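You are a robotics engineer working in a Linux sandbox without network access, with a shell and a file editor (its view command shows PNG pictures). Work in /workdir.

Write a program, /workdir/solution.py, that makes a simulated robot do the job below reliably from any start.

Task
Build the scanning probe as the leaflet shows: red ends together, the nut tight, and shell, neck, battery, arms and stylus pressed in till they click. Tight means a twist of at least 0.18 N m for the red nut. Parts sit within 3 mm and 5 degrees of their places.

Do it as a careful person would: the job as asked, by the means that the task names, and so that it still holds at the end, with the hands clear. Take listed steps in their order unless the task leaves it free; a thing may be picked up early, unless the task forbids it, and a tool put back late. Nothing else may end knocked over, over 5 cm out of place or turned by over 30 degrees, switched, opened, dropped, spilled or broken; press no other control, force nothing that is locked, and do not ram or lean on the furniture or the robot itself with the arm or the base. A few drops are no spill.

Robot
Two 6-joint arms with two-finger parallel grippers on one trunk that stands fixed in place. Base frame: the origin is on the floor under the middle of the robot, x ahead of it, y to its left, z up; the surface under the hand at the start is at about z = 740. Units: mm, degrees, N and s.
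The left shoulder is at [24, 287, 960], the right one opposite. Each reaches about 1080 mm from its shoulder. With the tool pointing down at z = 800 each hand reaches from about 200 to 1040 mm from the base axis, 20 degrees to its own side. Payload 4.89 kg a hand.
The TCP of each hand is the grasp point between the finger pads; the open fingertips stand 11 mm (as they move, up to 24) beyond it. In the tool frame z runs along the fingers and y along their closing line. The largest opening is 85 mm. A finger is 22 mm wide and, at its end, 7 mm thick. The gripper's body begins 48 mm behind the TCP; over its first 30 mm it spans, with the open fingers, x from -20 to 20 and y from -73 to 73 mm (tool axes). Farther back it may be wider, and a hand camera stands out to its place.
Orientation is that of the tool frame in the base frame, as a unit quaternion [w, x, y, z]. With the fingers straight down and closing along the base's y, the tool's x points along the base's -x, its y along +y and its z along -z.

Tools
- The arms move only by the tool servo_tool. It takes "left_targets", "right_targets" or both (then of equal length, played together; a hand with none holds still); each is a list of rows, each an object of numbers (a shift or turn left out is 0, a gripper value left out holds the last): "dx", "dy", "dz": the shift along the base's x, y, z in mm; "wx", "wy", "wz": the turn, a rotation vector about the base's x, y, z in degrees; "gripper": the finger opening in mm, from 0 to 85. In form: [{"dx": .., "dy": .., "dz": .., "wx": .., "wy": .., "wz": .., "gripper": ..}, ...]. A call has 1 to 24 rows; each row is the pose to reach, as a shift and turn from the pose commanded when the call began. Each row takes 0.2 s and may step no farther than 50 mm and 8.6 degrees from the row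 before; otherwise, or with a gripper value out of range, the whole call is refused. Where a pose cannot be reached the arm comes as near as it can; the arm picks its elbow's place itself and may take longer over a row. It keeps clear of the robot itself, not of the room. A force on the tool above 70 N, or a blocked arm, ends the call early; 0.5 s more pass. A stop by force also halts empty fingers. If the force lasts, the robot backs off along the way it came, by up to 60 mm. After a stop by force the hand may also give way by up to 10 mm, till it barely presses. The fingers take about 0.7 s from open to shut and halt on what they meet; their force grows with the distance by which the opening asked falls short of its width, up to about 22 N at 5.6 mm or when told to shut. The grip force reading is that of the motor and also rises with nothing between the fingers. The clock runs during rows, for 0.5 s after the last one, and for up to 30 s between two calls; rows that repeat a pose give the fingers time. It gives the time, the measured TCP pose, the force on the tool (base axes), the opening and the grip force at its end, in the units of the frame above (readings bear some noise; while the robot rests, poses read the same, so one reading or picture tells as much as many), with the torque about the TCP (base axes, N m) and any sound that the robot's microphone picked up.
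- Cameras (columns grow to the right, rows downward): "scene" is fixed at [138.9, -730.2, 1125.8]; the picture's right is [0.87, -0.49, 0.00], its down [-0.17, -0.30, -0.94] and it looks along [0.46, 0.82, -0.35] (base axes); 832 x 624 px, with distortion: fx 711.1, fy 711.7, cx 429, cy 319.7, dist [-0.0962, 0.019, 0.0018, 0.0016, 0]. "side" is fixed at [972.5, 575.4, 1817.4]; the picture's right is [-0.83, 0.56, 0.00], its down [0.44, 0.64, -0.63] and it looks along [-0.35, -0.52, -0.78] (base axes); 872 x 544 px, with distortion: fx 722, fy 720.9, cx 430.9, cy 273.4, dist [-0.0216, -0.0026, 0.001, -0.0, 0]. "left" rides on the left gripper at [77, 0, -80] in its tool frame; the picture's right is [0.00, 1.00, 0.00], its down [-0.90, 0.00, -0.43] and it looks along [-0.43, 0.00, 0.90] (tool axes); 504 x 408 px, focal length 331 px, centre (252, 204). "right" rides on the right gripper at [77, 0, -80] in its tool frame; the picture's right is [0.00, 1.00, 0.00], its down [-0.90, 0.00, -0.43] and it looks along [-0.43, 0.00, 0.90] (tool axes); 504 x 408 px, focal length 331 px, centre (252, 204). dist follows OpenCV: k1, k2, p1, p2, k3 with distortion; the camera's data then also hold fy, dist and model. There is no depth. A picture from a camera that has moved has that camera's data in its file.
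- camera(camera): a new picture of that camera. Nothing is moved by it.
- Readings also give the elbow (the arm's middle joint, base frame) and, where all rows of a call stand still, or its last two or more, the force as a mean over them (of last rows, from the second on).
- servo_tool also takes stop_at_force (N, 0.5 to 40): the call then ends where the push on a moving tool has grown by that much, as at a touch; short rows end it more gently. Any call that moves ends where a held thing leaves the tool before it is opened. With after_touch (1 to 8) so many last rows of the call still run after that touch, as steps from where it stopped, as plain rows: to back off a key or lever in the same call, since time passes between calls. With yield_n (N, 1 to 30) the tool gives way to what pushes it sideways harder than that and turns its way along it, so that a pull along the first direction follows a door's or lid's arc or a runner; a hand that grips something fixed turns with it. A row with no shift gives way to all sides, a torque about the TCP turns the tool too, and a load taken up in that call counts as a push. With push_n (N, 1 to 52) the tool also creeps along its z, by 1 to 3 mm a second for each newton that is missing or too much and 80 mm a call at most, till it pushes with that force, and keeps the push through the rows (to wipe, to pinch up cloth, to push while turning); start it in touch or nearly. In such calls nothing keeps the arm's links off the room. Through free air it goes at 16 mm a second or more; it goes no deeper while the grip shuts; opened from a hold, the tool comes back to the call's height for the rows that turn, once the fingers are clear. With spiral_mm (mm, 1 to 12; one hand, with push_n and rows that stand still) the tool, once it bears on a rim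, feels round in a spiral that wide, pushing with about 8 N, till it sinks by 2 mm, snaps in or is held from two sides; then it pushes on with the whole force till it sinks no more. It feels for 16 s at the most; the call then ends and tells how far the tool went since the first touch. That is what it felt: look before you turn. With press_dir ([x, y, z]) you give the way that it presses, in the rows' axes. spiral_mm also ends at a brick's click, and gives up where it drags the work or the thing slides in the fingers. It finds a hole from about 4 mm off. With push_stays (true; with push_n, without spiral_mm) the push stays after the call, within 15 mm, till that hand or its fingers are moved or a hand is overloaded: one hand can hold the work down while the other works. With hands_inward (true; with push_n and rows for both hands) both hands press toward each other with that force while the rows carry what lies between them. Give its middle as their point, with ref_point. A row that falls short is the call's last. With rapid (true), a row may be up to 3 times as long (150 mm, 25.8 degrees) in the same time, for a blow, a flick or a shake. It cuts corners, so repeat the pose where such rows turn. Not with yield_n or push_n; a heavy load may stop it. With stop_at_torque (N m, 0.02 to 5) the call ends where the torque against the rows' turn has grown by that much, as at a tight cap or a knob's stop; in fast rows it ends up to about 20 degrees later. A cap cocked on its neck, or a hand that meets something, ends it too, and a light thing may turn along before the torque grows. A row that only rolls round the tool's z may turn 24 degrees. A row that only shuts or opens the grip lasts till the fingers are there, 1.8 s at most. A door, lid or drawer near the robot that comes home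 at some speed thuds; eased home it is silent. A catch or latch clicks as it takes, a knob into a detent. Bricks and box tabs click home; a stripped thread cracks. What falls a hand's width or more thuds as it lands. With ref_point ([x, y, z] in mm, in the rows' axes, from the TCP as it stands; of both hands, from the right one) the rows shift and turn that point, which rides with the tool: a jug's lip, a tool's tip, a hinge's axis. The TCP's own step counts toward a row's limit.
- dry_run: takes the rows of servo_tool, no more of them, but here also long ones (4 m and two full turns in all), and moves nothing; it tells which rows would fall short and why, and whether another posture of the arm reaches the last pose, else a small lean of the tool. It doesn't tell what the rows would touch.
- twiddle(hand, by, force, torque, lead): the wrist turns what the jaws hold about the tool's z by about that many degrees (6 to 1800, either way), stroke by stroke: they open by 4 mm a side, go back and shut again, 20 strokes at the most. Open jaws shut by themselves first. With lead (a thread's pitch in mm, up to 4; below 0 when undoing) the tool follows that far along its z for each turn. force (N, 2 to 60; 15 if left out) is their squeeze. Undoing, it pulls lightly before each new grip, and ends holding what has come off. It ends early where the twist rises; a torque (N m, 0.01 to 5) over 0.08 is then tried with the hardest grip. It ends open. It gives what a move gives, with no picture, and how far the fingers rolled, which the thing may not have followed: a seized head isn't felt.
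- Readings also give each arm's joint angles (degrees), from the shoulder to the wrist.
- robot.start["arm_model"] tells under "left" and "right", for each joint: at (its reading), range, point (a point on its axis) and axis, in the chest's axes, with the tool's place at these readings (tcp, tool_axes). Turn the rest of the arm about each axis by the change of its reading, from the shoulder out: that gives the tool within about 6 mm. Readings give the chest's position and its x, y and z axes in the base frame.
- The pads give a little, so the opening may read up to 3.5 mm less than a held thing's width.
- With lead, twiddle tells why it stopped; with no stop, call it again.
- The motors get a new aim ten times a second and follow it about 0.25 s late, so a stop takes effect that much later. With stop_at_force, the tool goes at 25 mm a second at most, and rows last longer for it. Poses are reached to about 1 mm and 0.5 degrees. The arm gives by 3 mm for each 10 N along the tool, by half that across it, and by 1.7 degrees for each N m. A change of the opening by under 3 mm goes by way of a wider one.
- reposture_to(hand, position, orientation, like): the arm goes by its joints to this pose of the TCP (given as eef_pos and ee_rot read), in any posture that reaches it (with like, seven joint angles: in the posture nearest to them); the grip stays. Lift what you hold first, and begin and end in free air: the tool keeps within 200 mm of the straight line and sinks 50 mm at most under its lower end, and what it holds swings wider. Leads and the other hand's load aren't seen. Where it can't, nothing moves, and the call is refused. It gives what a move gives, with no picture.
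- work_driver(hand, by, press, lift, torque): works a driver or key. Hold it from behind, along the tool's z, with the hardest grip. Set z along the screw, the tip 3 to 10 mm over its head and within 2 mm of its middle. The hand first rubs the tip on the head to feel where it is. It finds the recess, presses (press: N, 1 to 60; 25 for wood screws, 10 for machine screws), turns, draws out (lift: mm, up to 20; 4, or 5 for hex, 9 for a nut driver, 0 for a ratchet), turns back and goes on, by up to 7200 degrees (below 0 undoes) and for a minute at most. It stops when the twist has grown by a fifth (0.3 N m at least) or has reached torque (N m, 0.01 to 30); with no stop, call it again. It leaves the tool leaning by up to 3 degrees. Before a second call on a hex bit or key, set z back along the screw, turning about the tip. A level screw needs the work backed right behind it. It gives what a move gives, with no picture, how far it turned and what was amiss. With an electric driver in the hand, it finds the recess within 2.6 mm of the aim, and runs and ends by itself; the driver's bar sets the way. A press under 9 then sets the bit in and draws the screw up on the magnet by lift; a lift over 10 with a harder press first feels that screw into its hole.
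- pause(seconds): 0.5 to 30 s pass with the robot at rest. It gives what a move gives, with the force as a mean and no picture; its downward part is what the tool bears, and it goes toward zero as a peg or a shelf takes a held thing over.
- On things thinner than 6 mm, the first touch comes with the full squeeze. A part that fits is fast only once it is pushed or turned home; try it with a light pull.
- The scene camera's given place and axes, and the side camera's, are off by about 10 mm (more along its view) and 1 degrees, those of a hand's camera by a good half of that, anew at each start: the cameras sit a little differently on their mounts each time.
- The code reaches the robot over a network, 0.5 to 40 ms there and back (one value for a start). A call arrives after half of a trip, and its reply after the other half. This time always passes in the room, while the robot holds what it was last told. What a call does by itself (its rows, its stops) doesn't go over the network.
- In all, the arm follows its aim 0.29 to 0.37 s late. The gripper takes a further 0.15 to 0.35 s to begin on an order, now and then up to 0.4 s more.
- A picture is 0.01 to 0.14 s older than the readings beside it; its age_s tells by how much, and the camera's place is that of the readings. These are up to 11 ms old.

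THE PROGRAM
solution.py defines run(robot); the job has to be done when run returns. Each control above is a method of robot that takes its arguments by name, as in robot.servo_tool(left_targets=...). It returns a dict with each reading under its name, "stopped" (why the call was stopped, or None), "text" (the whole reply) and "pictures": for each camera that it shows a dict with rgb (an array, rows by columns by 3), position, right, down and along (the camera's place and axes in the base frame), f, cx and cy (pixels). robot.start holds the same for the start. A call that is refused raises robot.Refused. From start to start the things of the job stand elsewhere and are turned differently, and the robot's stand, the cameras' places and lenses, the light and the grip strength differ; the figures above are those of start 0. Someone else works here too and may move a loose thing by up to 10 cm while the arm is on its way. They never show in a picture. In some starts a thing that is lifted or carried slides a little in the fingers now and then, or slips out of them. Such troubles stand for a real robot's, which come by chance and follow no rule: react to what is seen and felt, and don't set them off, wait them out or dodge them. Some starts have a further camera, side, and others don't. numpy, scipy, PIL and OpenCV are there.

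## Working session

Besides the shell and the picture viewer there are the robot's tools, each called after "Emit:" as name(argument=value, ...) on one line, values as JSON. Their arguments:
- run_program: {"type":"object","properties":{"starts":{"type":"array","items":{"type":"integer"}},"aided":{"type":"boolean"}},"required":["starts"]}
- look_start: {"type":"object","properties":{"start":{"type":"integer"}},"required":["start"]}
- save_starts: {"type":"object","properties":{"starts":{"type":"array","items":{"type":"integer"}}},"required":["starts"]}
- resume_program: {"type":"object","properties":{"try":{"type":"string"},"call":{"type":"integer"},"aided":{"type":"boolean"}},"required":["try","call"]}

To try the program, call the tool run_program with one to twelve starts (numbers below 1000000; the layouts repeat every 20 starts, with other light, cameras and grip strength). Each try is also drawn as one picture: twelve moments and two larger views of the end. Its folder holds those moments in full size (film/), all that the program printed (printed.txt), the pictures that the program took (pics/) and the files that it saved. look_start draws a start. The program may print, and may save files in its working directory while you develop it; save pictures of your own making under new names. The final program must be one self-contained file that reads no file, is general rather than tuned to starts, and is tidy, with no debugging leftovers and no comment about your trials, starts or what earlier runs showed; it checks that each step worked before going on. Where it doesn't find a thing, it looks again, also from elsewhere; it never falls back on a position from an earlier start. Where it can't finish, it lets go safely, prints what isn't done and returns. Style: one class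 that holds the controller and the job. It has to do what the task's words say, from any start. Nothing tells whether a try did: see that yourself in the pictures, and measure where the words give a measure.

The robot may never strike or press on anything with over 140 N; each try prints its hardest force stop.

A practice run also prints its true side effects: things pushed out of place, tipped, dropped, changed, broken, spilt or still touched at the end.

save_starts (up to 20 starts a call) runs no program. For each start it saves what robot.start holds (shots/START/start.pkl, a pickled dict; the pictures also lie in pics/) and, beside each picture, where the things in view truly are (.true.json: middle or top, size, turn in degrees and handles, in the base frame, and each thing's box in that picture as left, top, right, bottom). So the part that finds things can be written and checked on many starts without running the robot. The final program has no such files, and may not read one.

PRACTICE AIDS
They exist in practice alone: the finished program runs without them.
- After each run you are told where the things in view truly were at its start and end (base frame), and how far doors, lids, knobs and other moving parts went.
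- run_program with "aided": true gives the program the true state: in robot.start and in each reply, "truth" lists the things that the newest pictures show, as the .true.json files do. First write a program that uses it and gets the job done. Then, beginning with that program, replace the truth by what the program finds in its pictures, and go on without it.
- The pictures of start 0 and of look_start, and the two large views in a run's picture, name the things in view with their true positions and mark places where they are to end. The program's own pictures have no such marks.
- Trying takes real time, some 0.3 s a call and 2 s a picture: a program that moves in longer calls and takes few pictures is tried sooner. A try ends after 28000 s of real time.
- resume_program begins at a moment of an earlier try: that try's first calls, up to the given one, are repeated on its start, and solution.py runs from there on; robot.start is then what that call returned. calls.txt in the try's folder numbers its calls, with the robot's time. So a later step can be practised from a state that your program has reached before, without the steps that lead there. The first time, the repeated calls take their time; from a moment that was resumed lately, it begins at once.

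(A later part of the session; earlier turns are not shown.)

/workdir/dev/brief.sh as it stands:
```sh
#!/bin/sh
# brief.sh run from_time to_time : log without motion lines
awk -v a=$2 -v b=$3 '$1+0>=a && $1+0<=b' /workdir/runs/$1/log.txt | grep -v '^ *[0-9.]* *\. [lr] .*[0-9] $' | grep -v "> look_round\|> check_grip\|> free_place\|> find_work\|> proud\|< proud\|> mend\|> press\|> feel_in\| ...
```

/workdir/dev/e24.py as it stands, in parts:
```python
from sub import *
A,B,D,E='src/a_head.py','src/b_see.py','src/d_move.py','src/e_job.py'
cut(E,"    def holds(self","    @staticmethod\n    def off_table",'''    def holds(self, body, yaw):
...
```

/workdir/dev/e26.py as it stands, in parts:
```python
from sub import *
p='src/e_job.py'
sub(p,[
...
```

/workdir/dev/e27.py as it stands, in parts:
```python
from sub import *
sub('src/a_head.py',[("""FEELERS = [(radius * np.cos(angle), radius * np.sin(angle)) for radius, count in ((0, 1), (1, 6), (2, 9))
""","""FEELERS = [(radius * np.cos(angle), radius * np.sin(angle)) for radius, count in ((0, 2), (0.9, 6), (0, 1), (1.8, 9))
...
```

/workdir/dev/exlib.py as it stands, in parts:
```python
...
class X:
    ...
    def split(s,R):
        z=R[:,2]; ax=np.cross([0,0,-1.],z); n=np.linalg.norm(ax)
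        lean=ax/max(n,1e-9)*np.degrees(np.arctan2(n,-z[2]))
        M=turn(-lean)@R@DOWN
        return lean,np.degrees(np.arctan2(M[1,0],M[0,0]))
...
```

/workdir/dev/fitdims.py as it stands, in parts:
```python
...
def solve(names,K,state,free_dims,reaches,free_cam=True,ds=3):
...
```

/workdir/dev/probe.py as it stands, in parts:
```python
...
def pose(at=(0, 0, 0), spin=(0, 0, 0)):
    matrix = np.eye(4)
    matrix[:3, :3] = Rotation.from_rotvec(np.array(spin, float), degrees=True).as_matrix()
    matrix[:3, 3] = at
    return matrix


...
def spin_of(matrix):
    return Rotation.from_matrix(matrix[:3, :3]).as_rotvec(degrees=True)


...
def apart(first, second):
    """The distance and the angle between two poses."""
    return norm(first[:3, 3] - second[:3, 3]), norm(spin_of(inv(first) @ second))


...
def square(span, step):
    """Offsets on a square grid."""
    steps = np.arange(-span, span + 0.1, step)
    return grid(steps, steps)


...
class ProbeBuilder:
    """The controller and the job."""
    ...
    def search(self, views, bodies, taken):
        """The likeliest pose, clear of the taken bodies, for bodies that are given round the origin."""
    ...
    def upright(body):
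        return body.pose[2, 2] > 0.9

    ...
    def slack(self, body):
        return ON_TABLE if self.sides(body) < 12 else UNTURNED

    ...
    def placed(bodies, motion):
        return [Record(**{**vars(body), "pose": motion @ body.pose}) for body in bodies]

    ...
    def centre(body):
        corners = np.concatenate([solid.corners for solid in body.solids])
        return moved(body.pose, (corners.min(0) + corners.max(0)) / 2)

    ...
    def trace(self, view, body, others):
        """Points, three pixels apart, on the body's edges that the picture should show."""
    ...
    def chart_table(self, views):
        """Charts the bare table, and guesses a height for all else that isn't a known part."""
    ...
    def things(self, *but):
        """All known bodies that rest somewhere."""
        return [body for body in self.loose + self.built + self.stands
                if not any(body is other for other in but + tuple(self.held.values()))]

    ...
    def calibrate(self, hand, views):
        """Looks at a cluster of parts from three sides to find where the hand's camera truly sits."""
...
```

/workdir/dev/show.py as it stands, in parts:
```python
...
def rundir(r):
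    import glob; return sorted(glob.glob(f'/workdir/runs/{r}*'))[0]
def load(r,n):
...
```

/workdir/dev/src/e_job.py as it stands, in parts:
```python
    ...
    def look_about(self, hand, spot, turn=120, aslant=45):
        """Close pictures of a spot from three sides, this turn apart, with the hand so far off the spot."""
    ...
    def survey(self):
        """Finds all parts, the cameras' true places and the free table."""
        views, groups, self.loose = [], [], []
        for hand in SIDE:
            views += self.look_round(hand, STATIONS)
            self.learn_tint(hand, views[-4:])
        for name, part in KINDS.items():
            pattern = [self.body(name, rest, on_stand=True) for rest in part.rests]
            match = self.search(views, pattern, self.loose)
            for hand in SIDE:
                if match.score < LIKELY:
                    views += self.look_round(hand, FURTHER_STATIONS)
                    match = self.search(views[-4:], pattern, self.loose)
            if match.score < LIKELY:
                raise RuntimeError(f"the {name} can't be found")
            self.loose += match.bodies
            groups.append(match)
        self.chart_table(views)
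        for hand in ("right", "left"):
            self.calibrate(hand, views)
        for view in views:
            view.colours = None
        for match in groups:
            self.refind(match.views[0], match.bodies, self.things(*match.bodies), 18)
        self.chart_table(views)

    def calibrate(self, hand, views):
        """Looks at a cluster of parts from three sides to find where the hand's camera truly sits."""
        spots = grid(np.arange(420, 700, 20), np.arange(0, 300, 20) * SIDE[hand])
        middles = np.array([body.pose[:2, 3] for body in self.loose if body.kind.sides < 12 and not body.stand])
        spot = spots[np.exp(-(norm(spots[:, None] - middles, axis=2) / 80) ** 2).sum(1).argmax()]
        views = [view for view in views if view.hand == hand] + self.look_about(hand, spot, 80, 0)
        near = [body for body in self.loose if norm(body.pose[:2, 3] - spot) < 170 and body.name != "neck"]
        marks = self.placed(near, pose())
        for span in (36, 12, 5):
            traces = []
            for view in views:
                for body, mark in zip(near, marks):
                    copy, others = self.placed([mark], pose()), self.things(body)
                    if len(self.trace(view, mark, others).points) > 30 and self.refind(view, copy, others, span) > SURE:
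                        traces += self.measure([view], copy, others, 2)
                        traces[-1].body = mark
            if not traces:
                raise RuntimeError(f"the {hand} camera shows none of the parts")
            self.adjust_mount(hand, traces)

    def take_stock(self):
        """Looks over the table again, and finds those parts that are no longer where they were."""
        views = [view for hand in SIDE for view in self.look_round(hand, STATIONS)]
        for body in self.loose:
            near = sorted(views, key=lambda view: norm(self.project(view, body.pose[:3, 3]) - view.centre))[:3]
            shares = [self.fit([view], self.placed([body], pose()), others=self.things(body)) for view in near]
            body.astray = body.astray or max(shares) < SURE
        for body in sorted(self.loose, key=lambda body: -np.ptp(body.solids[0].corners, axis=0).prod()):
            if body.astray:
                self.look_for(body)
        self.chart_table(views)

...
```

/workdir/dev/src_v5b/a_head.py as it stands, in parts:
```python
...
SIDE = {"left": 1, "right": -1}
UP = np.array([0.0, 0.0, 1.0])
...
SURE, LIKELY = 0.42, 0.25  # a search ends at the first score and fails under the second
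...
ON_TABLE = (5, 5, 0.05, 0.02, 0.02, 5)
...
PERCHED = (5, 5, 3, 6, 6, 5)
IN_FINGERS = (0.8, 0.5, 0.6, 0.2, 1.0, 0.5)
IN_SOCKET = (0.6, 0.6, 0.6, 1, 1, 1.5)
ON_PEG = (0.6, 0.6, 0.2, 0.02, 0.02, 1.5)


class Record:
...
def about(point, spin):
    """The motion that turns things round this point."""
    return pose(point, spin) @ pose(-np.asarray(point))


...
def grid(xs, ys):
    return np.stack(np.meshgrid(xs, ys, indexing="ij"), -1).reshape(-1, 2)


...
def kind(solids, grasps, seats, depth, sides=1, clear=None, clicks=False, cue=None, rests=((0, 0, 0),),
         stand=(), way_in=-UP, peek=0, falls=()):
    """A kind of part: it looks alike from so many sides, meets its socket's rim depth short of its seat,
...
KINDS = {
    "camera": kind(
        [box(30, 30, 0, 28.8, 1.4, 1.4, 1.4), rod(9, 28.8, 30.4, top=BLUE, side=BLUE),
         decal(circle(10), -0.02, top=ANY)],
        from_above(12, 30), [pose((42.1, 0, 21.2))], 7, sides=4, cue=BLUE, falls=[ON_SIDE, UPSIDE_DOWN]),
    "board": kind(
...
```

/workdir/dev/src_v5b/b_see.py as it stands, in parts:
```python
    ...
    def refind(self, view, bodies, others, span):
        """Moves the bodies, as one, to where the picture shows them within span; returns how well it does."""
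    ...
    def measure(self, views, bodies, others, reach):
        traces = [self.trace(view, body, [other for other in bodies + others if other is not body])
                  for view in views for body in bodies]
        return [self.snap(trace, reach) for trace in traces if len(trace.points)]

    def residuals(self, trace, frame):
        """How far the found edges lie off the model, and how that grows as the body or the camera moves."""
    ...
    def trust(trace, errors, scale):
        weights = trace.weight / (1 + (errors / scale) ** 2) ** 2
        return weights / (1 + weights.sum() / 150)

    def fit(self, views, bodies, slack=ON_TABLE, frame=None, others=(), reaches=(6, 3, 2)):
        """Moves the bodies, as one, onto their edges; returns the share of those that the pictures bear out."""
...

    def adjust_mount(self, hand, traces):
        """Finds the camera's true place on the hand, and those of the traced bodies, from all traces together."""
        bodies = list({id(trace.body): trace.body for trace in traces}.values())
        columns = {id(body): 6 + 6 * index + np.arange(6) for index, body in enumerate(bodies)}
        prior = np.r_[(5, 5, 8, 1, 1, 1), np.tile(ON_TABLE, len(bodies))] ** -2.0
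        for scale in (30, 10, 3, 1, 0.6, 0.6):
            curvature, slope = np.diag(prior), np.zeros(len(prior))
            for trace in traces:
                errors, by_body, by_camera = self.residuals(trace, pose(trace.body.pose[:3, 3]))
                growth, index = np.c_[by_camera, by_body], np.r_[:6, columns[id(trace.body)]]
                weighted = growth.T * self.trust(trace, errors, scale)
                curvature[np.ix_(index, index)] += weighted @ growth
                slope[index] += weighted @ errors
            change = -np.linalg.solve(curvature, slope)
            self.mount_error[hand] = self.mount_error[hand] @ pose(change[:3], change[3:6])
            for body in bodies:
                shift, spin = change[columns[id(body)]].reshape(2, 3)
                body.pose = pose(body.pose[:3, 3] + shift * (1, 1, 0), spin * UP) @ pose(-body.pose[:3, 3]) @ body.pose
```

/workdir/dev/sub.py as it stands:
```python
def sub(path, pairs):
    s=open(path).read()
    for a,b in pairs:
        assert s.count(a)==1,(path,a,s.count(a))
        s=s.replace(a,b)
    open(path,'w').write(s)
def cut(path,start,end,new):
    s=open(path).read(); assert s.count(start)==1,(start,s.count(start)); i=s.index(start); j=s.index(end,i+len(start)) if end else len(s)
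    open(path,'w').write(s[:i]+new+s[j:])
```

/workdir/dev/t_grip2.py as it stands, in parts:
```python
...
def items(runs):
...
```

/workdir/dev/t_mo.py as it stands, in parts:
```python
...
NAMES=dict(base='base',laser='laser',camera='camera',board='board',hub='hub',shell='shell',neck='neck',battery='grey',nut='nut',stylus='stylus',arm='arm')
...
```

```bash
cd /workdir/dev; ./brief.sh 026_start9004 0 520 150 | grep -v "LOOK\|TRUTH\|fit " | head -70
```

```text
 0.0 > survey 
 25.8 search camera 0.70 [ 455.6 -110.5 740. ] y80.8 up [-0. -0. 1.]
 25.8 search board 0.67 [544.1 159.7 744. ] y90.1 up [-0. -0. 1.]
 25.8 search shell 0.60 [666.9 193.1 740. ] y151.4 up [ 0. -0. 1.]
 25.8 search stylus 0.68 [ 577.6 -383.4 764.2] y0.1 up [ 0. -0. 1.]
 25.8 search arm 0.57 [ 699.7 -203. 763.4] y-0.1 up [-0. -0. 1.]
 25.8 search nut 0.76 [416.4 -23.5 740. ] y0.0 up [ 0. -0. 1.]
 25.8 search laser 0.73 [686.1 -18.8 740. ] y-0.0 up [-0. 0. 1.]
 25.8 search base 0.73 [599.8 -35.6 740. ] y73.4 up [0. 0. 1.]
 25.8 search hub 0.79 [ 543.3 -278.4 740. ] y37.6 up [ 0. -0. 1.]
 25.8 search battery 0.88 [426.9 118.9 740. ] y84.3 up [ 0. -0. 1.]
 25.8 search neck 0.76 [733. 40.1 740. ] y27.6 up [ 0. -0. 1.]
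 25.8 > look_about right 80 0
 53.0 mount right 14 [-2.5 -1.1 2.9] [0.23, -0.14, -0.0] med 0.62
 53.0 mount right 14 [-2.2 -0.4 4.4] [0.43, -0.22, 0.0] med 0.27
 53.0 mount right 14 [-2.2 -0.4 4.5] [0.43, -0.2, 0.01] med 0.25
 53.0 > look_about left 80 0
 70.7 mount left 6 [-17.2 16.7 7.9] [0.87, -0.76, -0.4] med 0.58
 70.7 mount left 5 [ 4.1 34.9 21. ] [-0.68, -1.3, -0.22] med 0.45
 70.7 mount left 5 [ 2.7 30.4 19.5] [-0.46, -1.08, -0.12] med 0.47
 70.7 refind 5 camera 0.73 [ 453. -117.1 740. ] y80.9 d [-6.9 1.5 -0. ] [-0. -0. 0.]
 70.7 refind 8 board 0.72 [540. 151.6 744. ] y90.3 d [-8.2 4.2 0. ] [ 0. -0. 0.2]
 70.7 refind 3 shell 0.14 [681. 197.1 740. ] y151.1 d [-10.5 -10.2 0. ] [ 0. 0. -0.3]
 70.7 refind 5 stylus 0.76 [ 573.2 -386.1 764.2] y0.4 d [-4.3 -2.7 0. ] [-0. -0. 0.3]
 70.7 refind 7 arm 0.79 [ 697.1 -204.8 763.4] y0.0 d [-2.6 -1.7 0. ] [-0. 0. 0.1]
 70.7 refind 8 nut 0.77 [414.1 -28.1 740. ] y0.0 d [-2.2 -4.6 -0. ] [ 0. -0. -0.]
 70.7 refind 4 laser 0.22 [700.3 -12.6 740. ] y0.0 d [14.2 6.3 -0. ] [-0. -0. 0.]
 70.7 refind 7 base 0.81 [598. -39.8 740. ] y73.4 d [-4.6 0.5 -0. ] [-0. -0. 0.1]
 70.7 refind 5 hub 0.83 [ 539.5 -282.9 740. ] y37.1 d [-5.7 -1.2 -0. ] [-0. -0. -0.4]
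 70.7 refind 8 battery 0.86 [424.9 112.4 740. ] y84.5 d [-6.6 1.4 -0. ] [-0. 0. 0.2]
 70.7 refind 7 neck 0.73 [729.7 34.4 740. ] y26.5 d [-5.6 -3.5 -0. ] [ 0. 0. -1.1]
 70.7 > set_base 
 70.7 > choose_site base
 70.7 > pick_up base
 70.7 plan base right 31.8 [598. -39.8 740. ] y73.4 [590. -10. 740.] y-90.0
 70.7 > approach base 0.25
 83.8 refind 15 base 0.81 [598.5 -39.7 740. ] y73.6 d [ 0.3 -0.4 -0. ] [ 0. -0. 0.2]
 83.8 < approach True
 83.8 > take base 3.5
 93.2 < take True
 93.2 > set_down right
 110.8 > install shell
 110.8 > pick_up shell
 110.8 plan shell left 30.7 [681. 197.1 740. ] y151.1 [590.1 -9.3 756. ] y-89.9
 110.8 > approach shell 0.25
 118.2 refind 17 shell 0.08 [681. 197.1 740. ] y151.1 d [0. 0. 0.] [-0. 0. 0.]
 118.2 < approach False
 118.2 > look_for shell
 121.0 search shell 0.73 [704.2 184.6 740. ] y151.0 up [-0. -0. 1.]
 121.0 search shell 0.38 [692.2 162.3 767.7] y151.7 up [-0. 1. 0.]
 121.0 search shell 0.50 [601.8 7.3 767.7] y-89.0 up [ 0. -1. -0.]
 121.0 search shell 0.06 [611.3 11.8 809.8] y-41.8 up [ 1. -0. -0.]
 121.0 search shell 0.36 [705. 184.6 791.5] y151.1 up [-0. -0. -1.]
 121.0 > look_about left
 139.1 make_out shell [701.5 184.6] 0.05 [661. 215.1 748.6] y143.2 up [-0.2 -0. 1. ]
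 139.1 > look_about left
 168.1 make_out shell [678.3 197.1] 0.05 [705.4 184.9 790.9] y151.7 up [ 0. -0.1 -1. ]
 189.7 search shell 0.76 [704.7 183.7 740. ] y151.1 up [-0. 0. 1.]
 189.7 search shell 0.46 [693.9 162.8 767.7] y152.4 up [0. 1. 0.]
 189.7 search shell 0.47 [715.3 204.3 767.7] y150.2 up [ 0. -1. 0.]
 189.7 search shell 0.07 [703.6 197.3 809.8] y0.2 up [ 1. 0. -0.]
 189.7 search shell 0.35 [705. 181.3 791.5] y151.6 up [ 0. 0. -1.]
 213.0 search shell 0.83 [704.4 184.6 740. ] y151.0 up [-0. -0. 1.]
 213.0 search shell 0.41 [691.9 164.5 767.7] y151.8 up [-0. 1. -0.]
 213.0 search shell 0.45 [716.3 207.2 767.7] y151.7 up [ 0. -1. 0.]
 213.0 search shell 0.05 [680.2 66. 809.8] y-101.2 up [ 1. 0. -0.]
 213.0 search shell 0.38 [703.5 184.9 791.5] y151.1 up [ 0. 0. -1.]
 239.3 search shell 0.09 [619.3 15.1 740. ] y-27.3 up [ 0. -0. 1.]
 239.3 search shell 0.12 [ 774.8 -114. 767.7] y78.9 up [-0. 1. 0.]
 239.3 search shell 0.12 [ 596.3 -274.9 767.7] y37.0 up [-0. -1. -0.]
```

```bash
cd /workdir/dev; cat show.py | head -60; cat t_mo.py | head -40; grep -h "mount " ../runs/0{17,19,20,21,23,24,25,26}*/log.txt | awk 'NR%3==0' | sed 's/  */ /g' | awk '{print $3,$4,$NF}' | sort | uniq -c | awk '{printf "%s:%s:%s(%s) ", $2,$3,$4,$1}'; K=0.9 python3 show.py /tmp/m.png 026_start9004:12 026_start9004:13 026_start9004:14 026_start9004:1 026_start9004:2 026_start9004:3
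```

```text
"""show.py out run n n ... : pictures with the model drawn as it was believed AFTER that picture (or before, with 'b')."""
import sys,pickle,os; sys.path.insert(0,'/workdir/dev'); from probe import *
def rundir(r):
    import glob; return sorted(glob.glob(f'/workdir/runs/{r}*'))[0]
def load(r,n):
    d=pickle.load(open(f'{rundir(r)}/v{n:03d}.pkl','rb')); st=pickle.load(open(f'{rundir(r)}/start.pkl','rb'))
    b=ProbeBuilder(Record(start=st)); b.state=d['state']; b.mount=d['mount']; b.mount_error=d['err']; b.tint=d['tint']
    def B(x):
        o=b.body(x[0],x[1],x[2]); o.grip=x[3]; return o
    b.loose=[B(x) for x in d['loose']]; b.built=[B(x) for x in d['built']]
    v=b.view_of(d['hand'],d['picture']); v.rgb=d['picture']['rgb']; v.truth=d['truth']
    if int(r[:3])<20: v.camera=b.camera_pose(d['picture']); v.tool=v.fingers.pose=v.camera@inv(b.mount[v.hand])
    for h,x in d['held'].items():
        o=next(o for o in b.loose+b.built if o.name==x[0] and np.allclose(o.pose,x[1])); b.held[h]=o; o.pose=b.tool(h)@o.grip
    return b,v
def draw(b,v,bodies=None,k=2,gain=1.0):
    im=cv2.resize(np.uint8(255*(v.rgb/255.)**gain),None,fx=k,fy=k,interpolation=cv2.INTER_CUBIC)[...,::-1].copy(); al=b.loose+b.built
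    for o in al if bodies is None else bodies:
        t=b.trace(v,o,[x for x in al if x is not o])
        for p in t.pixels: cv2.circle(im,tuple(np.int32((p+0.5)*k)),0,(0,255,255) if any(o is x for x in b.held.values()) else (0,255,0),-1)
    return im
def sheet(ims,out,cols=2):
    while len(ims)%cols: ims.append(np.zeros_like(ims[0]))
    cv2.imwrite(out,np.vstack([np.hstack(ims[i:i+cols]) for i in range(0,len(ims),cols)]))
if __name__=='__main__':
    ims=[]; a=sys.argv[2:]; k=float(os.environ.get('K',1.5))
    for x in a:
        r,n=x.split(':'); b,v=load(r,int(n)); im=draw(b,v,k=k,gain=0.75); cv2.putText(im,x,(5,20),0,0.6,(255,255,255),2); ims.append(im)
    sheet(ims,sys.argv[1],int(os.environ.get('C',2)))
"""Replays every logged make_out with the current code."""
from show import *
import glob,re,time
np.set_printoptions(precision=1,suppress=True,linewidth=200)
NAMES=dict(base='base',laser='laser',camera='camera',board='board',hub='hub',shell='shell',neck='neck',battery='grey',nut='nut',stylus='stylus',arm='arm')
def cases(pat):
    for f in sorted(glob.glob(f'/workdir/runs/{pat}/log.txt')):
        r=f.split('/')[-2]; looks=[]; count={}
        for l in open(f):
            if m:=re.search(r'LOOK (\d+)',l): looks.append(int(m[1]))
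            if m:=re.search(r'make_out (\w+) \[([^\]]*)\] (\S+)',l):
                count[m[1]]=count.get(m[1],0)+1
                if count[m[1]]<=int(os.environ.get('MAX',3)): yield r,looks[-3:],m[1],np.array(m[2].split(),float),m[3]
def setup(r,ns,name):
    vs=[load(r,n) for n in ns]; b=vs[-1][0]; views=[v for _,v in vs]
    first=load(r,15)[0]
    for o in first.loose:
        if o.stand and not any(p.stand and apart(p.pose,o.pose)[0]<8 for p in b.loose): b.leave_stand(o)
    body=next(o for o in b.loose if o.name==name and not o.stand)
    return b,views,body
def judge(b,views,found):
    ts=[t for v in views for t in v.truth if NAMES[found.name] in t['name'] and 'carton' not in t['name']]
    c=np.concatenate([s.corners for s in found.solids]); mid=moved(found.pose,(c.min(0)+c.max(0))/2)
    if not ts: return 'not in view',mid
    t=min(ts,key=lambda t:norm(t['centre']-mid)); axis=found.pose[2,0] if found.kind.way_in[0] else found.pose[2,2]
    return f"true {np.array(t['centre'])} tilt {t['tilt']} | off {norm(t['centre']-mid):.1f} tilt {np.degrees(np.arccos(np.clip(axis,-1,1))):.0f}",mid
if __name__=='__main__':
  for r,ns,name,spot,old in cases(sys.argv[1]):
    if len(sys.argv)>2 and name not in sys.argv[2:]: continue
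    b,views,body=setup(r,ns,name); t=time.time(); m=b.make_out(views,body,spot,b.things(body))
    print(r[-4:],ns[0],name,spot.round(),old,f'-> {m.score:.2f}',judge(b,views,m.bodies[0])[0],f'{time.time()-t:.0f}s',flush=True)
left:10:0.26(1) left:11:0.27(1) left:11:0.28(1) left:11:0.37(1) left:12:0.4(1) left:13:0.41(1) left:14:0.41(1) left:15:0.3(2) left:16:0.21(1) left:16:0.25(1) left:17:0.22(1) left:17:0.37(1) left:18:0.25(1) left:18:0.3(1) left:19:0.22(1) left:19:0.26(1) left:19:0.33(1) left:20:0.26(1) left:21:0.26(1) left:21:0.31(1) left:22:0.22(1) left:22:0.27(1) left:23:0.2(1) left:23:0.25(1) left:23:0.26(1) left:25:0.29(1) left:25:0.37(1) left:25:0.39(1) left:26:0.32(1) left:26:0.43(1) left:5:0.47(1) left:7:0.46(1) left:9:0.33(1) right:10:0.24(1) right:10:0.28(1) right:11:0.26(1) right:11:0.3(1) right:14:0.25(1) right:14:0.3(1) right:16:0.27(1) right:16:0.28(1) right:16:0.31(1) right:16:0.36(1) right:17:0.25(1) right:17:0.37(1) right:18:0.25(1) right:18:0.27(1) right:19:0.28(1) right:22:0.26(1) right:23:0.38(1) right:25:0.37(1) right:28:0.27(1) right:29:0.32(1) right:29:0.38(1) right:33:0.32(1) right:34:0.29(1) right:35:0.28(1) right:37:0.28(1) right:4:0.2(1) right:7:0.21(2) right:7:0.39(1) right:7:0.5(1) right:7:0.82(1) right:8:0.33(1) right:9:0.22(1) right:9:0.25(1) 
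```

View /tmp/m.png

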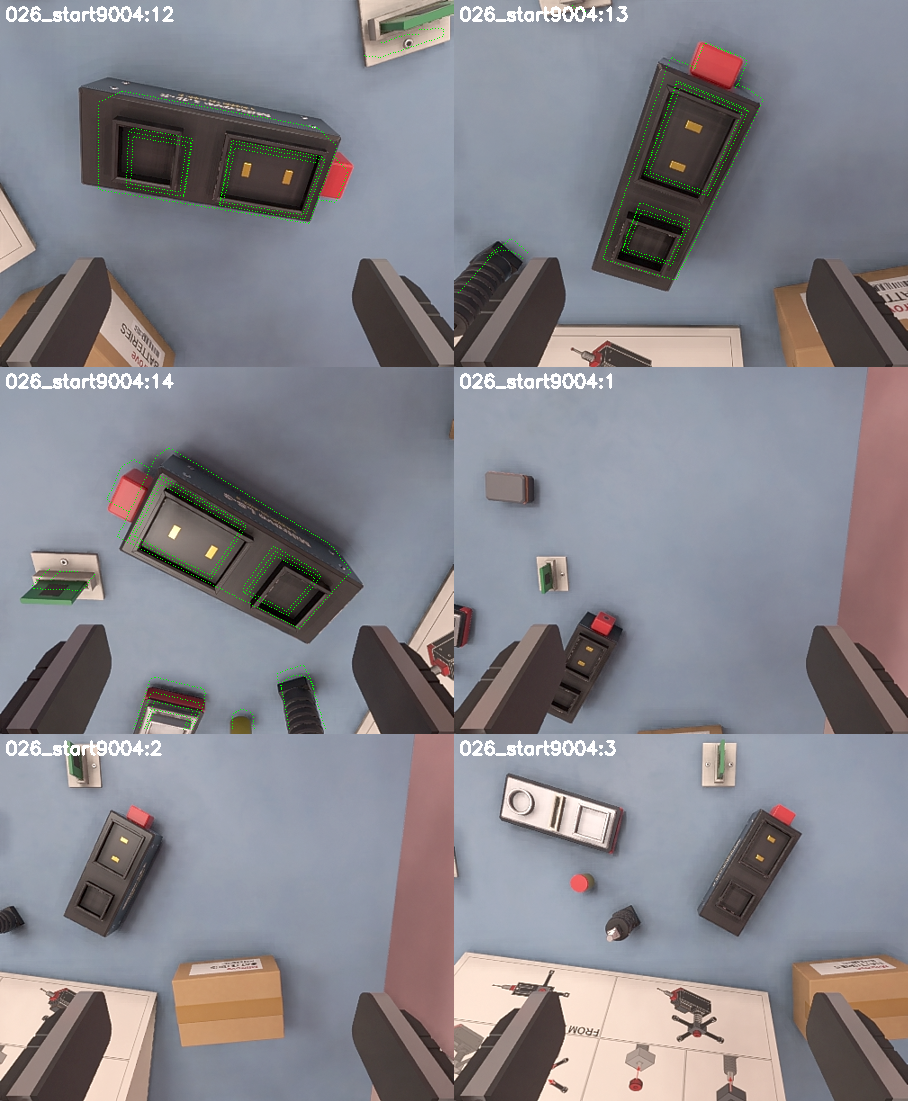

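```bash
cd /workdir/dev; ls ../runs | awk -F_ '{print $1}' | uniq -c | tr '\n' ' '; ls ../runs/*/v014.pkl | wc -l; df -h /workdir | tail -1
cat > t_cal.py <<'E'
"""t_cal.py pattern part/parts : replays the calibration; judges it on the later pictures against the truth"""
from t_mo import *
def prepare(r):
    L=open(f'{rundir(r)}/log.txt').read().split('\n'); looks=[]; close={}; cur=None
    for l in L:
        if m:=re.search(r'LOOK (\d+) (\w+)',l): looks.append((int(m[1]),m[2],float(l.split()[0])))
        if m:=re.search(r' mount (\w+)',l): close.setdefault(m[1],[x[0] for x in looks[-3:]])
    if len(close)<2: return None
    first=min(close['right'][0],close['left'][0]); b=load(r,first)[0]; b.mount_error={h:pose() for h in SIDE}
    survey=[load(r,n)[1] for n in range(1,first)]
    return b,survey,{h:[load(r,n)[1] for n in ns] for h,ns in close.items()},max(close['right'][-1],close['left'][-1]),looks
def judge_mount(r,b,hand,after,looks,err):
    """share of edges borne out and error vs truth in later pictures"""
    out=[]; shares=[]
    for n,h,t in [x for x in looks if x[0]>after and x[1]==hand][:8]:
        c,v=load(r,n); c.mount_error={hand:err}
        for o in c.things():
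            if o in c.built[1:] or o.name in('neck','arm','stylus') or not c.upright(o) or len(c.trace(v,o,c.things(o)).points)<60: continue
            k=c.placed([o],pose()); s=c.fit([v],k,c.slack(o),others=c.things(o)+[x for x in c.held.values() if x])
            ts=[t for t in v.truth if NAMES[o.name] in t['name'] and 'carton' not in t['name']]
            if s>0.3 and ts and o.name!='shell':
                e=(c.centre(k[0])-ts[0]['centre'])[:2]
                if norm(e)<8: out.append(e)
            shares.append(s)
    return (np.sqrt(np.mean(np.square(out))) if out else np.nan),(np.mean(shares) if shares else np.nan),len(out)
if __name__=='__main__':
    part,parts=map(int,sys.argv[2].split('/')) if len(sys.argv)>2 else (0,1)
    for d in sorted(sum((glob.glob(f'/workdir/runs/{p}/v020.pkl') for p in sys.argv[1].split(',')),[]))[part::parts]:
        r=d.split('/')[-2]; x=prepare(r)
        if not x: continue
        b,survey,close,after,looks=x; old=load(r,after+1)[0].mount_error
        for hand in ('right','left'):
            t=time.time(); asked=[]
            b.look_about=lambda h,spot,*a:(asked.append(spot),close[h])[1]
            info=[]; adj=ProbeBuilder.adjust_mount
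            b.adjust_mount=lambda h,tr:(info.append(len(tr)),adj(b,h,tr))[1]
            try: b.calibrate(hand,survey); ok=''
            except RuntimeError as e: ok=str(e)
            e=b.mount_error[hand]; t=time.time()-t; dd=inv(old[hand])@e
            print(r[:3],r[9:],hand[0],info,e[:3,3],spin_of(e),'vs old %.1f %.2f'%apart(old[hand],e),'| rms %.2f share %.2f n %d'%judge_mount(r,b,hand,after,looks,e),'| old rms %.2f share %.2f n %d'%judge_mount(r,b,hand,after,looks,old[hand]),f'{t:.0f}s',getattr(b,'quality',''),ok,flush=True)
E
OMP_NUM_THREADS=1 python3 t_cal.py '026*'
```

```text
      1 002       1 003       1 004       1 005       1 006       1 007       1 008       1 009      12 010       4 011       4 012       4 013       4 014       4 015       1 016       8 017       4 018       2 019       4 020       4 021       1 022       4 023       4 024       4 025       4 026 54
/dev/vda        252G  8.0G   74G  10% /
026 9004 r [14, 14, 14] [-2.2 -0.4  4.5] [ 0.4 -0.2  0. ] vs old 0.0 0.00 | rms 0.62 share 0.74 n 13 | old rms 0.62 share 0.74 n 13 5s  
026 9004 l [6, 5, 5] [ 2.7 30.4 19.5] [-0.5 -1.1 -0.1] vs old 0.0 0.00 | rms nan share 0.21 n 0 | old rms nan share 0.21 n 0 4s  
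026 9005 r [27, 28, 28] [-0.1  1.5  5.4] [-0.2 -0.3 -0.4] vs old 0.0 0.00 | rms 0.61 share 0.82 n 9 | old rms 0.61 share 0.82 n 9 9s  
026 9005 l [11, 11, 11] [-7.2 -3.2  1.4] [ 0.3 -0.2  0.2] vs old 0.0 0.00 | rms 0.44 share 0.71 n 12 | old rms 0.44 share 0.71 n 12 5s  
026 9016 r [4, 4, 4] [ 4.8  0.9 -9.4] [ 0.3 -0.8  1.1] vs old 0.0 0.00 | rms 2.99 share 0.66 n 8 | old rms 2.99 share 0.66 n 8 1s  
026 9016 l [17, 16, 18] [-1.3  0.9  7.8] [ 0.1 -0.  -0.5] vs old 0.0 0.00 | rms 0.96 share 0.76 n 6 | old rms 0.96 share 0.76 n 6 9s  
026 9017 r [9, 9, 9] [ 4.  -0.5  3.1] [ 0.6 -0.1 -0.6] vs old 0.0 0.00 | rms 0.46 share 0.67 n 10 | old rms 0.46 share 0.67 n 10 3s  
026 9017 l [18, 23, 23] [ 1.2 -1.1 11.6] [ 0.2 -0.2  0.4] vs old 0.0 0.00 | rms 0.43 share 0.84 n 9 | old rms 0.43 share 0.84 n 9 7s  
```

```bash
cd /workdir/dev; (OMP_NUM_THREADS=1 python3 t_cal.py '01[4-9]*,02*' 0/2 > /tmp/cal0_a.txt 2>&1 & OMP_NUM_THREADS=1 python3 t_cal.py '01[4-9]*,02*' 1/2 > /tmp/cal0_b.txt 2>&1; wait) ; cat > calsum.py <<'E'
import sys,re,numpy as np
L=[l for f in sys.argv[1:] for l in open(f) if '| rms' in l]
A=np.array([[float(x) for x in re.search(r'\| rms (\S+) share (\S+)',l).groups()] for l in L]); t=[float(re.search(r' (\d+)s ',l)[1]) for l in L]
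print(len(L),'rms median %.2f mean %.2f p90 %.2f max %.2f nan %d | share mean %.3f min %.2f | time %.0f'%(np.nanmedian(A[:,0]),np.nanmean(A[:,0]),np.nanpercentile(A[:,0],90),np.nanmax(A[:,0]),np.isnan(A[:,0]).sum(),np.nanmean(A[:,1]),np.nanmin(A[:,1]),np.mean(t)))
for i in np.argsort(-np.nan_to_num(A[:,0],nan=9))[:8]: print(L[i].strip()[:190])
E
python3 calsum.py /tmp/cal0_?.txt; tail -3 /tmp/cal0_a.txt
```

```text
80 rms median 0.57 mean 0.68 p90 1.04 max 2.99 nan 3 | share mean 0.721 min 0.12 | time 6
020 6000 l [16, 16, 16] [ 2.2 -3.6  0.1] [-0.8 -0.2 -0.7] vs old 0.0 0.00 | rms nan share nan n 0 | old rms nan share nan n 0 6s
026 9004 l [6, 5, 5] [ 2.7 30.4 19.5] [-0.5 -1.1 -0.1] vs old 0.0 0.00 | rms nan share 0.21 n 0 | old rms nan share 0.21 n 0 3s
017 5009 r [10, 10, 10] [-0.7  5.3  1.2] [-0.4 -0.2  0.5] vs old 0.0 0.00 | rms nan share nan n 0 | old rms nan share nan n 0 4s
026 9016 r [4, 4, 4] [ 4.8  0.9 -9.4] [ 0.3 -0.8  1.1] vs old 0.0 0.00 | rms 2.99 share 0.66 n 8 | old rms 2.99 share 0.66 n 8 1s
021 6006 r [5, 7, 7] [  1.2   0.1 -10.9] [ 0.4  0.1 -0.6] vs old 0.0 0.00 | rms 1.74 share 0.77 n 6 | old rms 1.74 share 0.77 n 6 2s
015 141 r [18, 25, 24] [  1.3  -0.5 -11.3] [-0.4  0.1 -0. ] vs old 0.0 0.01 | rms 1.54 share 0.76 n 9 | old rms 1.54 share 0.77 n 9 7s
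023 7003 r [2, 5, 7] [-6.8 -3.8 -7.8] [-0.3  0.7  0.2] vs old 0.0 0.00 | rms 1.51 share 0.73 n 7 | old rms 1.51 share 0.73 n 7 3s
017 5007 l [11, 13, 14] [-1.3 -5.1 -4.2] [-0.5  0.5 -0.1] vs old 0.0 0.01 | rms 1.47 share 0.66 n 15 | old rms 1.45 share 0.66 n 15 6s
026 9004 l [6, 5, 5] [ 2.7 30.4 19.5] [-0.5 -1.1 -0.1] vs old 0.0 0.00 | rms nan share 0.21 n 0 | old rms nan share 0.21 n 0 3s  
026 9016 r [4, 4, 4] [ 4.8  0.9 -9.4] [ 0.3 -0.8  1.1] vs old 0.0 0.00 | rms 2.99 share 0.66 n 8 | old rms 2.99 share 0.66 n 8 1s  
026 9016 l [17, 16, 18] [-1.3  0.9  7.8] [ 0.1 -0.  -0.5] vs old 0.0 0.00 | rms 0.96 share 0.76 n 6 | old rms 0.96 share 0.76 n 6 6s  
```

```bash
cd /workdir/dev; cp -r src src_v5c; cat > e28.py <<'E'
from sub import *
sub('src/a_head.py',[("IN_FINGERS = ","AFLOAT = (5, 5, 10, 1, 1, 5)\nIN_FINGERS = "),
("ON_PEG = (0.6, 0.6, 0.2, 0.02, 0.02, 1.5)\n","ON_PEG = (0.6, 0.6, 0.2, 0.02, 0.02, 1.5)\nON_MOUNT = (5, 5, 8, 1, 1, 1)\n")])
cut('src/b_see.py',"    def adjust_mount(self, hand, traces):",None,'''    def adjust(self, traces):
        """Finds the cameras' true places on the hands, and those of the traced bodies, from all traces together."""
        bodies = list({id(trace.body): trace.body for trace in traces}.values())
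        columns = {key: 6 * index + np.arange(6) for index, key in enumerate([*SIDE, *map(id, bodies)])}
        prior = np.r_[ON_MOUNT, ON_MOUNT, np.tile(ON_TABLE, len(bodies))] ** -2.0
        for scale in (30, 10, 3, 1, 0.6, 0.6):
            curvature, slope = np.diag(prior), np.zeros(len(prior))
            for hand, error in self.mount_error.items():
                slope[columns[hand]] = prior[columns[hand]] * np.r_[error[:3, 3], spin_of(error)]
            for trace in traces:
                errors, by_body, by_camera = self.residuals(trace, pose(trace.body.pose[:3, 3]))
                growth, index = np.c_[by_camera, by_body], np.r_[columns[trace.view.hand], columns[id(trace.body)]]
                weighted = growth.T * self.trust(trace, errors, scale)
                curvature[np.ix_(index, index)] += weighted @ growth
                slope[index] += weighted @ errors
            change = -np.linalg.solve(curvature, slope)
            for hand in SIDE:
                self.mount_error[hand] = self.mount_error[hand] @ pose(*change[columns[hand]].reshape(2, 3))
            for body in bodies:
                shift, spin = change[columns[id(body)]].reshape(2, 3)
                body.pose = pose(shift * (1, 1, 0)) @ about(body.pose[:3, 3], spin * UP) @ body.pose
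''')
p='src/e_job.py'
sub(p,[("""        for hand in ("right", "left"):
            self.calibrate(hand, views)
        for view in views:
            view.colours = None
        for match in groups:
            self.refind(match.views[0], match.bodies, self.things(*match.bodies), 18)
        self.chart_table(views)
""","""        close = [view for hand in ("right", "left") for view in self.look_about(hand, self.cluster(hand), 80, 0)]
        self.calibrate(views + close, [match.bodies for match in groups])
        for view in views:
            view.colours = None
        self.chart_table(views)
""")])
cut(p,"    def calibrate(self, hand, views):","    def take_stock(self):",'''    def cluster(self, hand):
        """The spot on the hand's side with the most parts round it."""
        spots = grid(np.arange(420, 700, 20), np.arange(0, 300, 20) * SIDE[hand])
        middles = np.array([body.pose[:2, 3] for body in self.loose if body.kind.sides < 12 and not body.stand])
        return spots[np.exp(-(norm(spots[:, None] - middles, axis=2) / 80) ** 2).sum(1).argmax()]

    def calibrate(self, views, groups):
        """Measures each group of parts in each picture, to find where they and the cameras truly are."""
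        for span in (30, 10, 4):
            traces = []
            for view, group in product(views, groups):
                copies, others = self.placed(group, pose()), self.things(*group)
                if sum(len(self.trace(view, body, others).points) for body in group) < 30:
                    continue
                if self.refind(view, copies, others, span) > LIKELY and self.fit([view], copies, AFLOAT, None, others) > SURE:
                    for trace in self.measure([view], copies, others, 2):
                        trace.body = group[copies.index(trace.body)]
                        traces.append(trace)
            self.adjust(traces)
        for hand in SIDE:
            errors = [np.abs(self.residuals(trace, pose())[0]) for trace in traces if trace.view.hand == hand]
            self.quality[hand] = (len(errors), round(float(np.median(np.concatenate(errors))), 2))
''')
E
python3 e28.py; sh mk.sh; python3 - <<'E'
from sub import *
s=open('t_cal.py').read(); i=s.index("        for hand in ('right','left'):\n            t=time")
s=s[:i]+'''        t=time.time(); b.quality={}; ok=''; groups=[[o for o in b.loose if o.name==k] for k in KINDS]
        try: b.calibrate(survey+close['right']+close['left'],groups)
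        except RuntimeError as e: ok=str(e)
        t=time.time()-t; T=[x for v in survey for x in v.truth]; E=[]
        for o in b.loose:
            ts=[x for x in T if NAMES[o.name] in x['name'] and 'carton' not in x['name']]
            if ts and o.name not in('shell','stylus'): E.append((round(float(min(norm((b.centre(o)-x['centre'])[:2]) for x in ts)),1),o.name))
        for hand in ('right','left'):
            e=b.mount_error[hand]
            print(r[:3],r[9:],hand[0],e[:3,3],spin_of(e),'vs old %.1f %.2f'%apart(old[hand],e),'| rms %.2f share %.2f n %d'%judge_mount(r,b,hand,after,looks,e),'| old rms %.2f share %.2f n %d'%judge_mount(r,b,hand,after,looks,old[hand]),f'{t:.0f}s',b.quality.get(hand),max(E or [0]),ok,flush=True)
'''
open('t_cal.py','w').write(s)
E
(OMP_NUM_THREADS=1 python3 t_cal.py '026*' 0/2 & OMP_NUM_THREADS=1 python3 t_cal.py '026*' 1/2; wait)
```

```text
026 9005 r [-0.1  1.4  5.4] [-0.2 -0.3 -0.5] vs old 0.1 0.04 | rms 0.61 share 0.82 n 9 | old rms 0.61 share 0.82 n 9 35s (49, 0.29) (0.8, 'laser') 
026 9005 l [-7.2 -3.2  1.1] [ 0.2 -0.2  0.1] vs old 0.3 0.04 | rms 0.41 share 0.70 n 12 | old rms 0.44 share 0.71 n 12 35s (32, 0.28) (0.8, 'laser') 
026 9004 r [-2.2 -0.4  4.4] [ 0.4 -0.2 -0. ] vs old 0.1 0.03 | rms 0.65 share 0.75 n 13 | old rms 0.62 share 0.74 n 13 40s (48, 0.31) (2.5, 'neck') 
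026 9004 l [-0.7 -2.7 12.5] [-0.3 -0.3  0. ] vs old 34.1 0.85 | rms 0.84 share 0.29 n 2 | old rms nan share 0.21 n 0 40s (23, 0.41) (2.5, 'neck') 
026 9016 r [ 1.3  0.9 -6.1] [0.4 0.  0.5] vs old 4.9 1.01 | rms 0.37 share 0.72 n 7 | old rms 2.99 share 0.66 n 8 34s (49, 0.39) (0.7, 'battery') 
026 9016 l [-1.5  1.   7.6] [ 0.2  0.  -0.5] vs old 0.4 0.04 | rms 0.99 share 0.77 n 6 | old rms 0.96 share 0.76 n 6 34s (33, 0.39) (0.7, 'battery') 
026 9017 r [ 4.1 -0.8  3.1] [ 0.5 -0.1 -0.6] vs old 0.3 0.06 | rms 0.44 share 0.67 n 10 | old rms 0.46 share 0.67 n 10 42s (45, 0.42) (0.9, 'battery') 
026 9017 l [ 1.3 -1.1 11.6] [ 0.2 -0.2  0.4] vs old 0.1 0.01 | rms 0.44 share 0.84 n 9 | old rms 0.43 share 0.84 n 9 42s (49, 0.36) (0.9, 'battery') 
```

```bash
cd /workdir/dev; (OMP_NUM_THREADS=1 python3 t_cal.py '01[4-9]*,02*' 0/2 > /tmp/cal1_a.txt 2>&1 & OMP_NUM_THREADS=1 python3 t_cal.py '01[4-9]*,02*' 1/2 > /tmp/cal1_b.txt 2>&1; wait) ; python3 calsum.py /tmp/cal1_?.txt; cat /tmp/cal1_?.txt | grep -o "s (.*" | awk '{printf "%s%s%s%s ", $2,$3,$4,$5}'
```

```text
Still running in the background as job /tmp/bash_jobs.1000/eaa4010c5714 (pid 8701).
```

```bash
cat /tmp/bash_jobs.1000/eaa4010c5714/stdout
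```

```text
80 rms median 0.53 mean 0.60 p90 0.90 max 1.44 nan 2 | share mean 0.726 min 0.12 | time 33
020 6000 l [ 2.6 -3.4  0.4] [-0.7 -0.3 -0.6] vs old 0.6 0.16 | rms nan share nan n 0 | old rms nan share nan n 0 36s (38, 0.41) (1.2, 'hub')
017 5009 r [-0.8  5.3  1.1] [-0.4 -0.2  0.5] vs old 0.1 0.03 | rms nan share nan n 0 | old rms nan share nan n 0 31s (44, 0.34) (9.0, 'board')
017 144 l [ 5.5 -3.5 -1.2] [0.2 0.3 0.4] vs old 0.5 0.08 | rms 1.44 share 0.72 n 6 | old rms 1.46 share 0.70 n 6 32s (23, 0.37) (0.5, 'arm')
015 141 r [  0.9  -0.5 -11.1] [-0.4  0.1 -0. ] vs old 0.4 0.02 | rms 1.39 share 0.80 n 9 | old rms 1.54 share 0.77 n 9 43s (59, 0.39) (2.1, 'board')
017 5009 l [-2.3  4.8  0.1] [-0.2  0.8 -1.2] vs old 0.4 0.11 | rms 1.32 share 0.79 n 14 | old rms 0.56 share 0.78 n 13 31s (36, 0.33) (9.0, 'board')
017 5007 l [-1.2 -4.8 -3.6] [-0.4  0.5 -0.1] vs old 0.7 0.09 | rms 1.30 share 0.65 n 15 | old rms 1.45 share 0.66 n 15 29s (29, 0.46) (1.4, 'neck')
024 152 r [-5.3  0.2 -3.8] [-0.2 -0.1 -0.6] vs old 0.5 0.05 | rms 1.27 share 0.78 n 1 | old rms 1.24 share 0.77 n 1 35s (29, 0.29) (0.9, 'battery')
015 139 l [-4.6  1.   5.7] [ 0.4  0.5 -0.7] vs old 0.3 0.10 | rms 1.01 share 0.73 n 14 | old rms 0.99 share 0.73 n 14 32s (45, 0.37) (1.2, 'neck')
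(79,0.29)(0.9,'hub') (43,0.36)(0.9,'hub') (49,0.3)(1.0,'laser') (33,0.34)(1.0,'laser') (52,0.33)(1.0,'arm') (31,0.45)(1.0,'arm') (54,0.31)(1.1,'laser') (38,0.37)(1.1,'laser') (49,0.39)(0.7,'camera') (37,0.33)(0.7,'camera') (52,0.31)(0.5,'arm') (23,0.37)(0.5,'arm') (53,0.36)(6.2,'board') (34,0.38)(6.2,'board') (47,0.41)(5.3,'board') (38,0.5)(5.3,'board') (55,0.35)(1.2,'hub') (38,0.41)(1.2,'hub') (49,0.33)(0.6,'nut') (37,0.34)(0.6,'nut') (54,0.31)(0.9,'hub') (38,0.38)(0.9,'hub') (47,0.34)(0.6,'nut') (32,0.32)(0.6,'nut') (58,0.38)(2.1,'board') (47,0.35)(2.1,'board') (46,0.28)(3.4,'board') (40,0.3)(3.4,'board') (54,0.33)(3.7,'board') (40,0.4)(3.7,'board') (29,0.29)(0.9,'battery') (43,0.29)(0.9,'battery') (54,0.38)(4.1,'board') (41,0.46)(4.1,'board') (31,0.34)(8.8,'board') (41,0.27)(8.8,'board') (48,0.31)(2.5,'neck') (23,0.41)(2.5,'neck') (49,0.39)(0.7,'battery') (33,0.39)(0.7,'battery') (48,0.38)(7.9,'board') (47,0.39)(7.9,'board') (46,0.38)(7.6,'board') (51,0.34)(7.6,'board') (42,0.34)(1.2,'neck') (45,0.37)(1.2,'neck') (59,0.39)(2.1,'board') (46,0.44)(2.1,'board') (38,0.42)(1.5,'board') (42,0.29)(1.5,'board') (51,0.29)(1.4,'board') (33,0.43)(1.4,'board') (47,0.37)(1.4,'neck') (29,0.46)(1.4,'neck') (44,0.34)(9.0,'board') (36,0.33)(9.0,'board') (58,0.37)(5.4,'board') (52,0.33)(5.4,'board') (33,0.27)(1.8,'board') (43,0.23)(1.8,'board') (48,0.33)(0.6,'nut') (38,0.31)(0.6,'nut') (53,0.33)(3.8,'board') (33,0.34)(3.8,'board') (36,0.33)(13.2,'board') (41,0.29)(13.2,'board') (47,0.41)(3.8,'board') (42,0.36)(3.8,'board') (51,0.29)(1.3,'board') (43,0.37)(1.3,'board') (62,0.28)(4.4,'board') (37,0.35)(4.4,'board') (47,0.32)(8.2,'board') (42,0.45)(8.2,'board') (62,0.3)(7.2,'board') (44,0.27)(7.2,'board') (49,0.29)(0.8,'laser') (32,0.28)(0.8,'laser') (45,0.42)(0.9,'battery') (49,0.36)(0.9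,'battery') 
```

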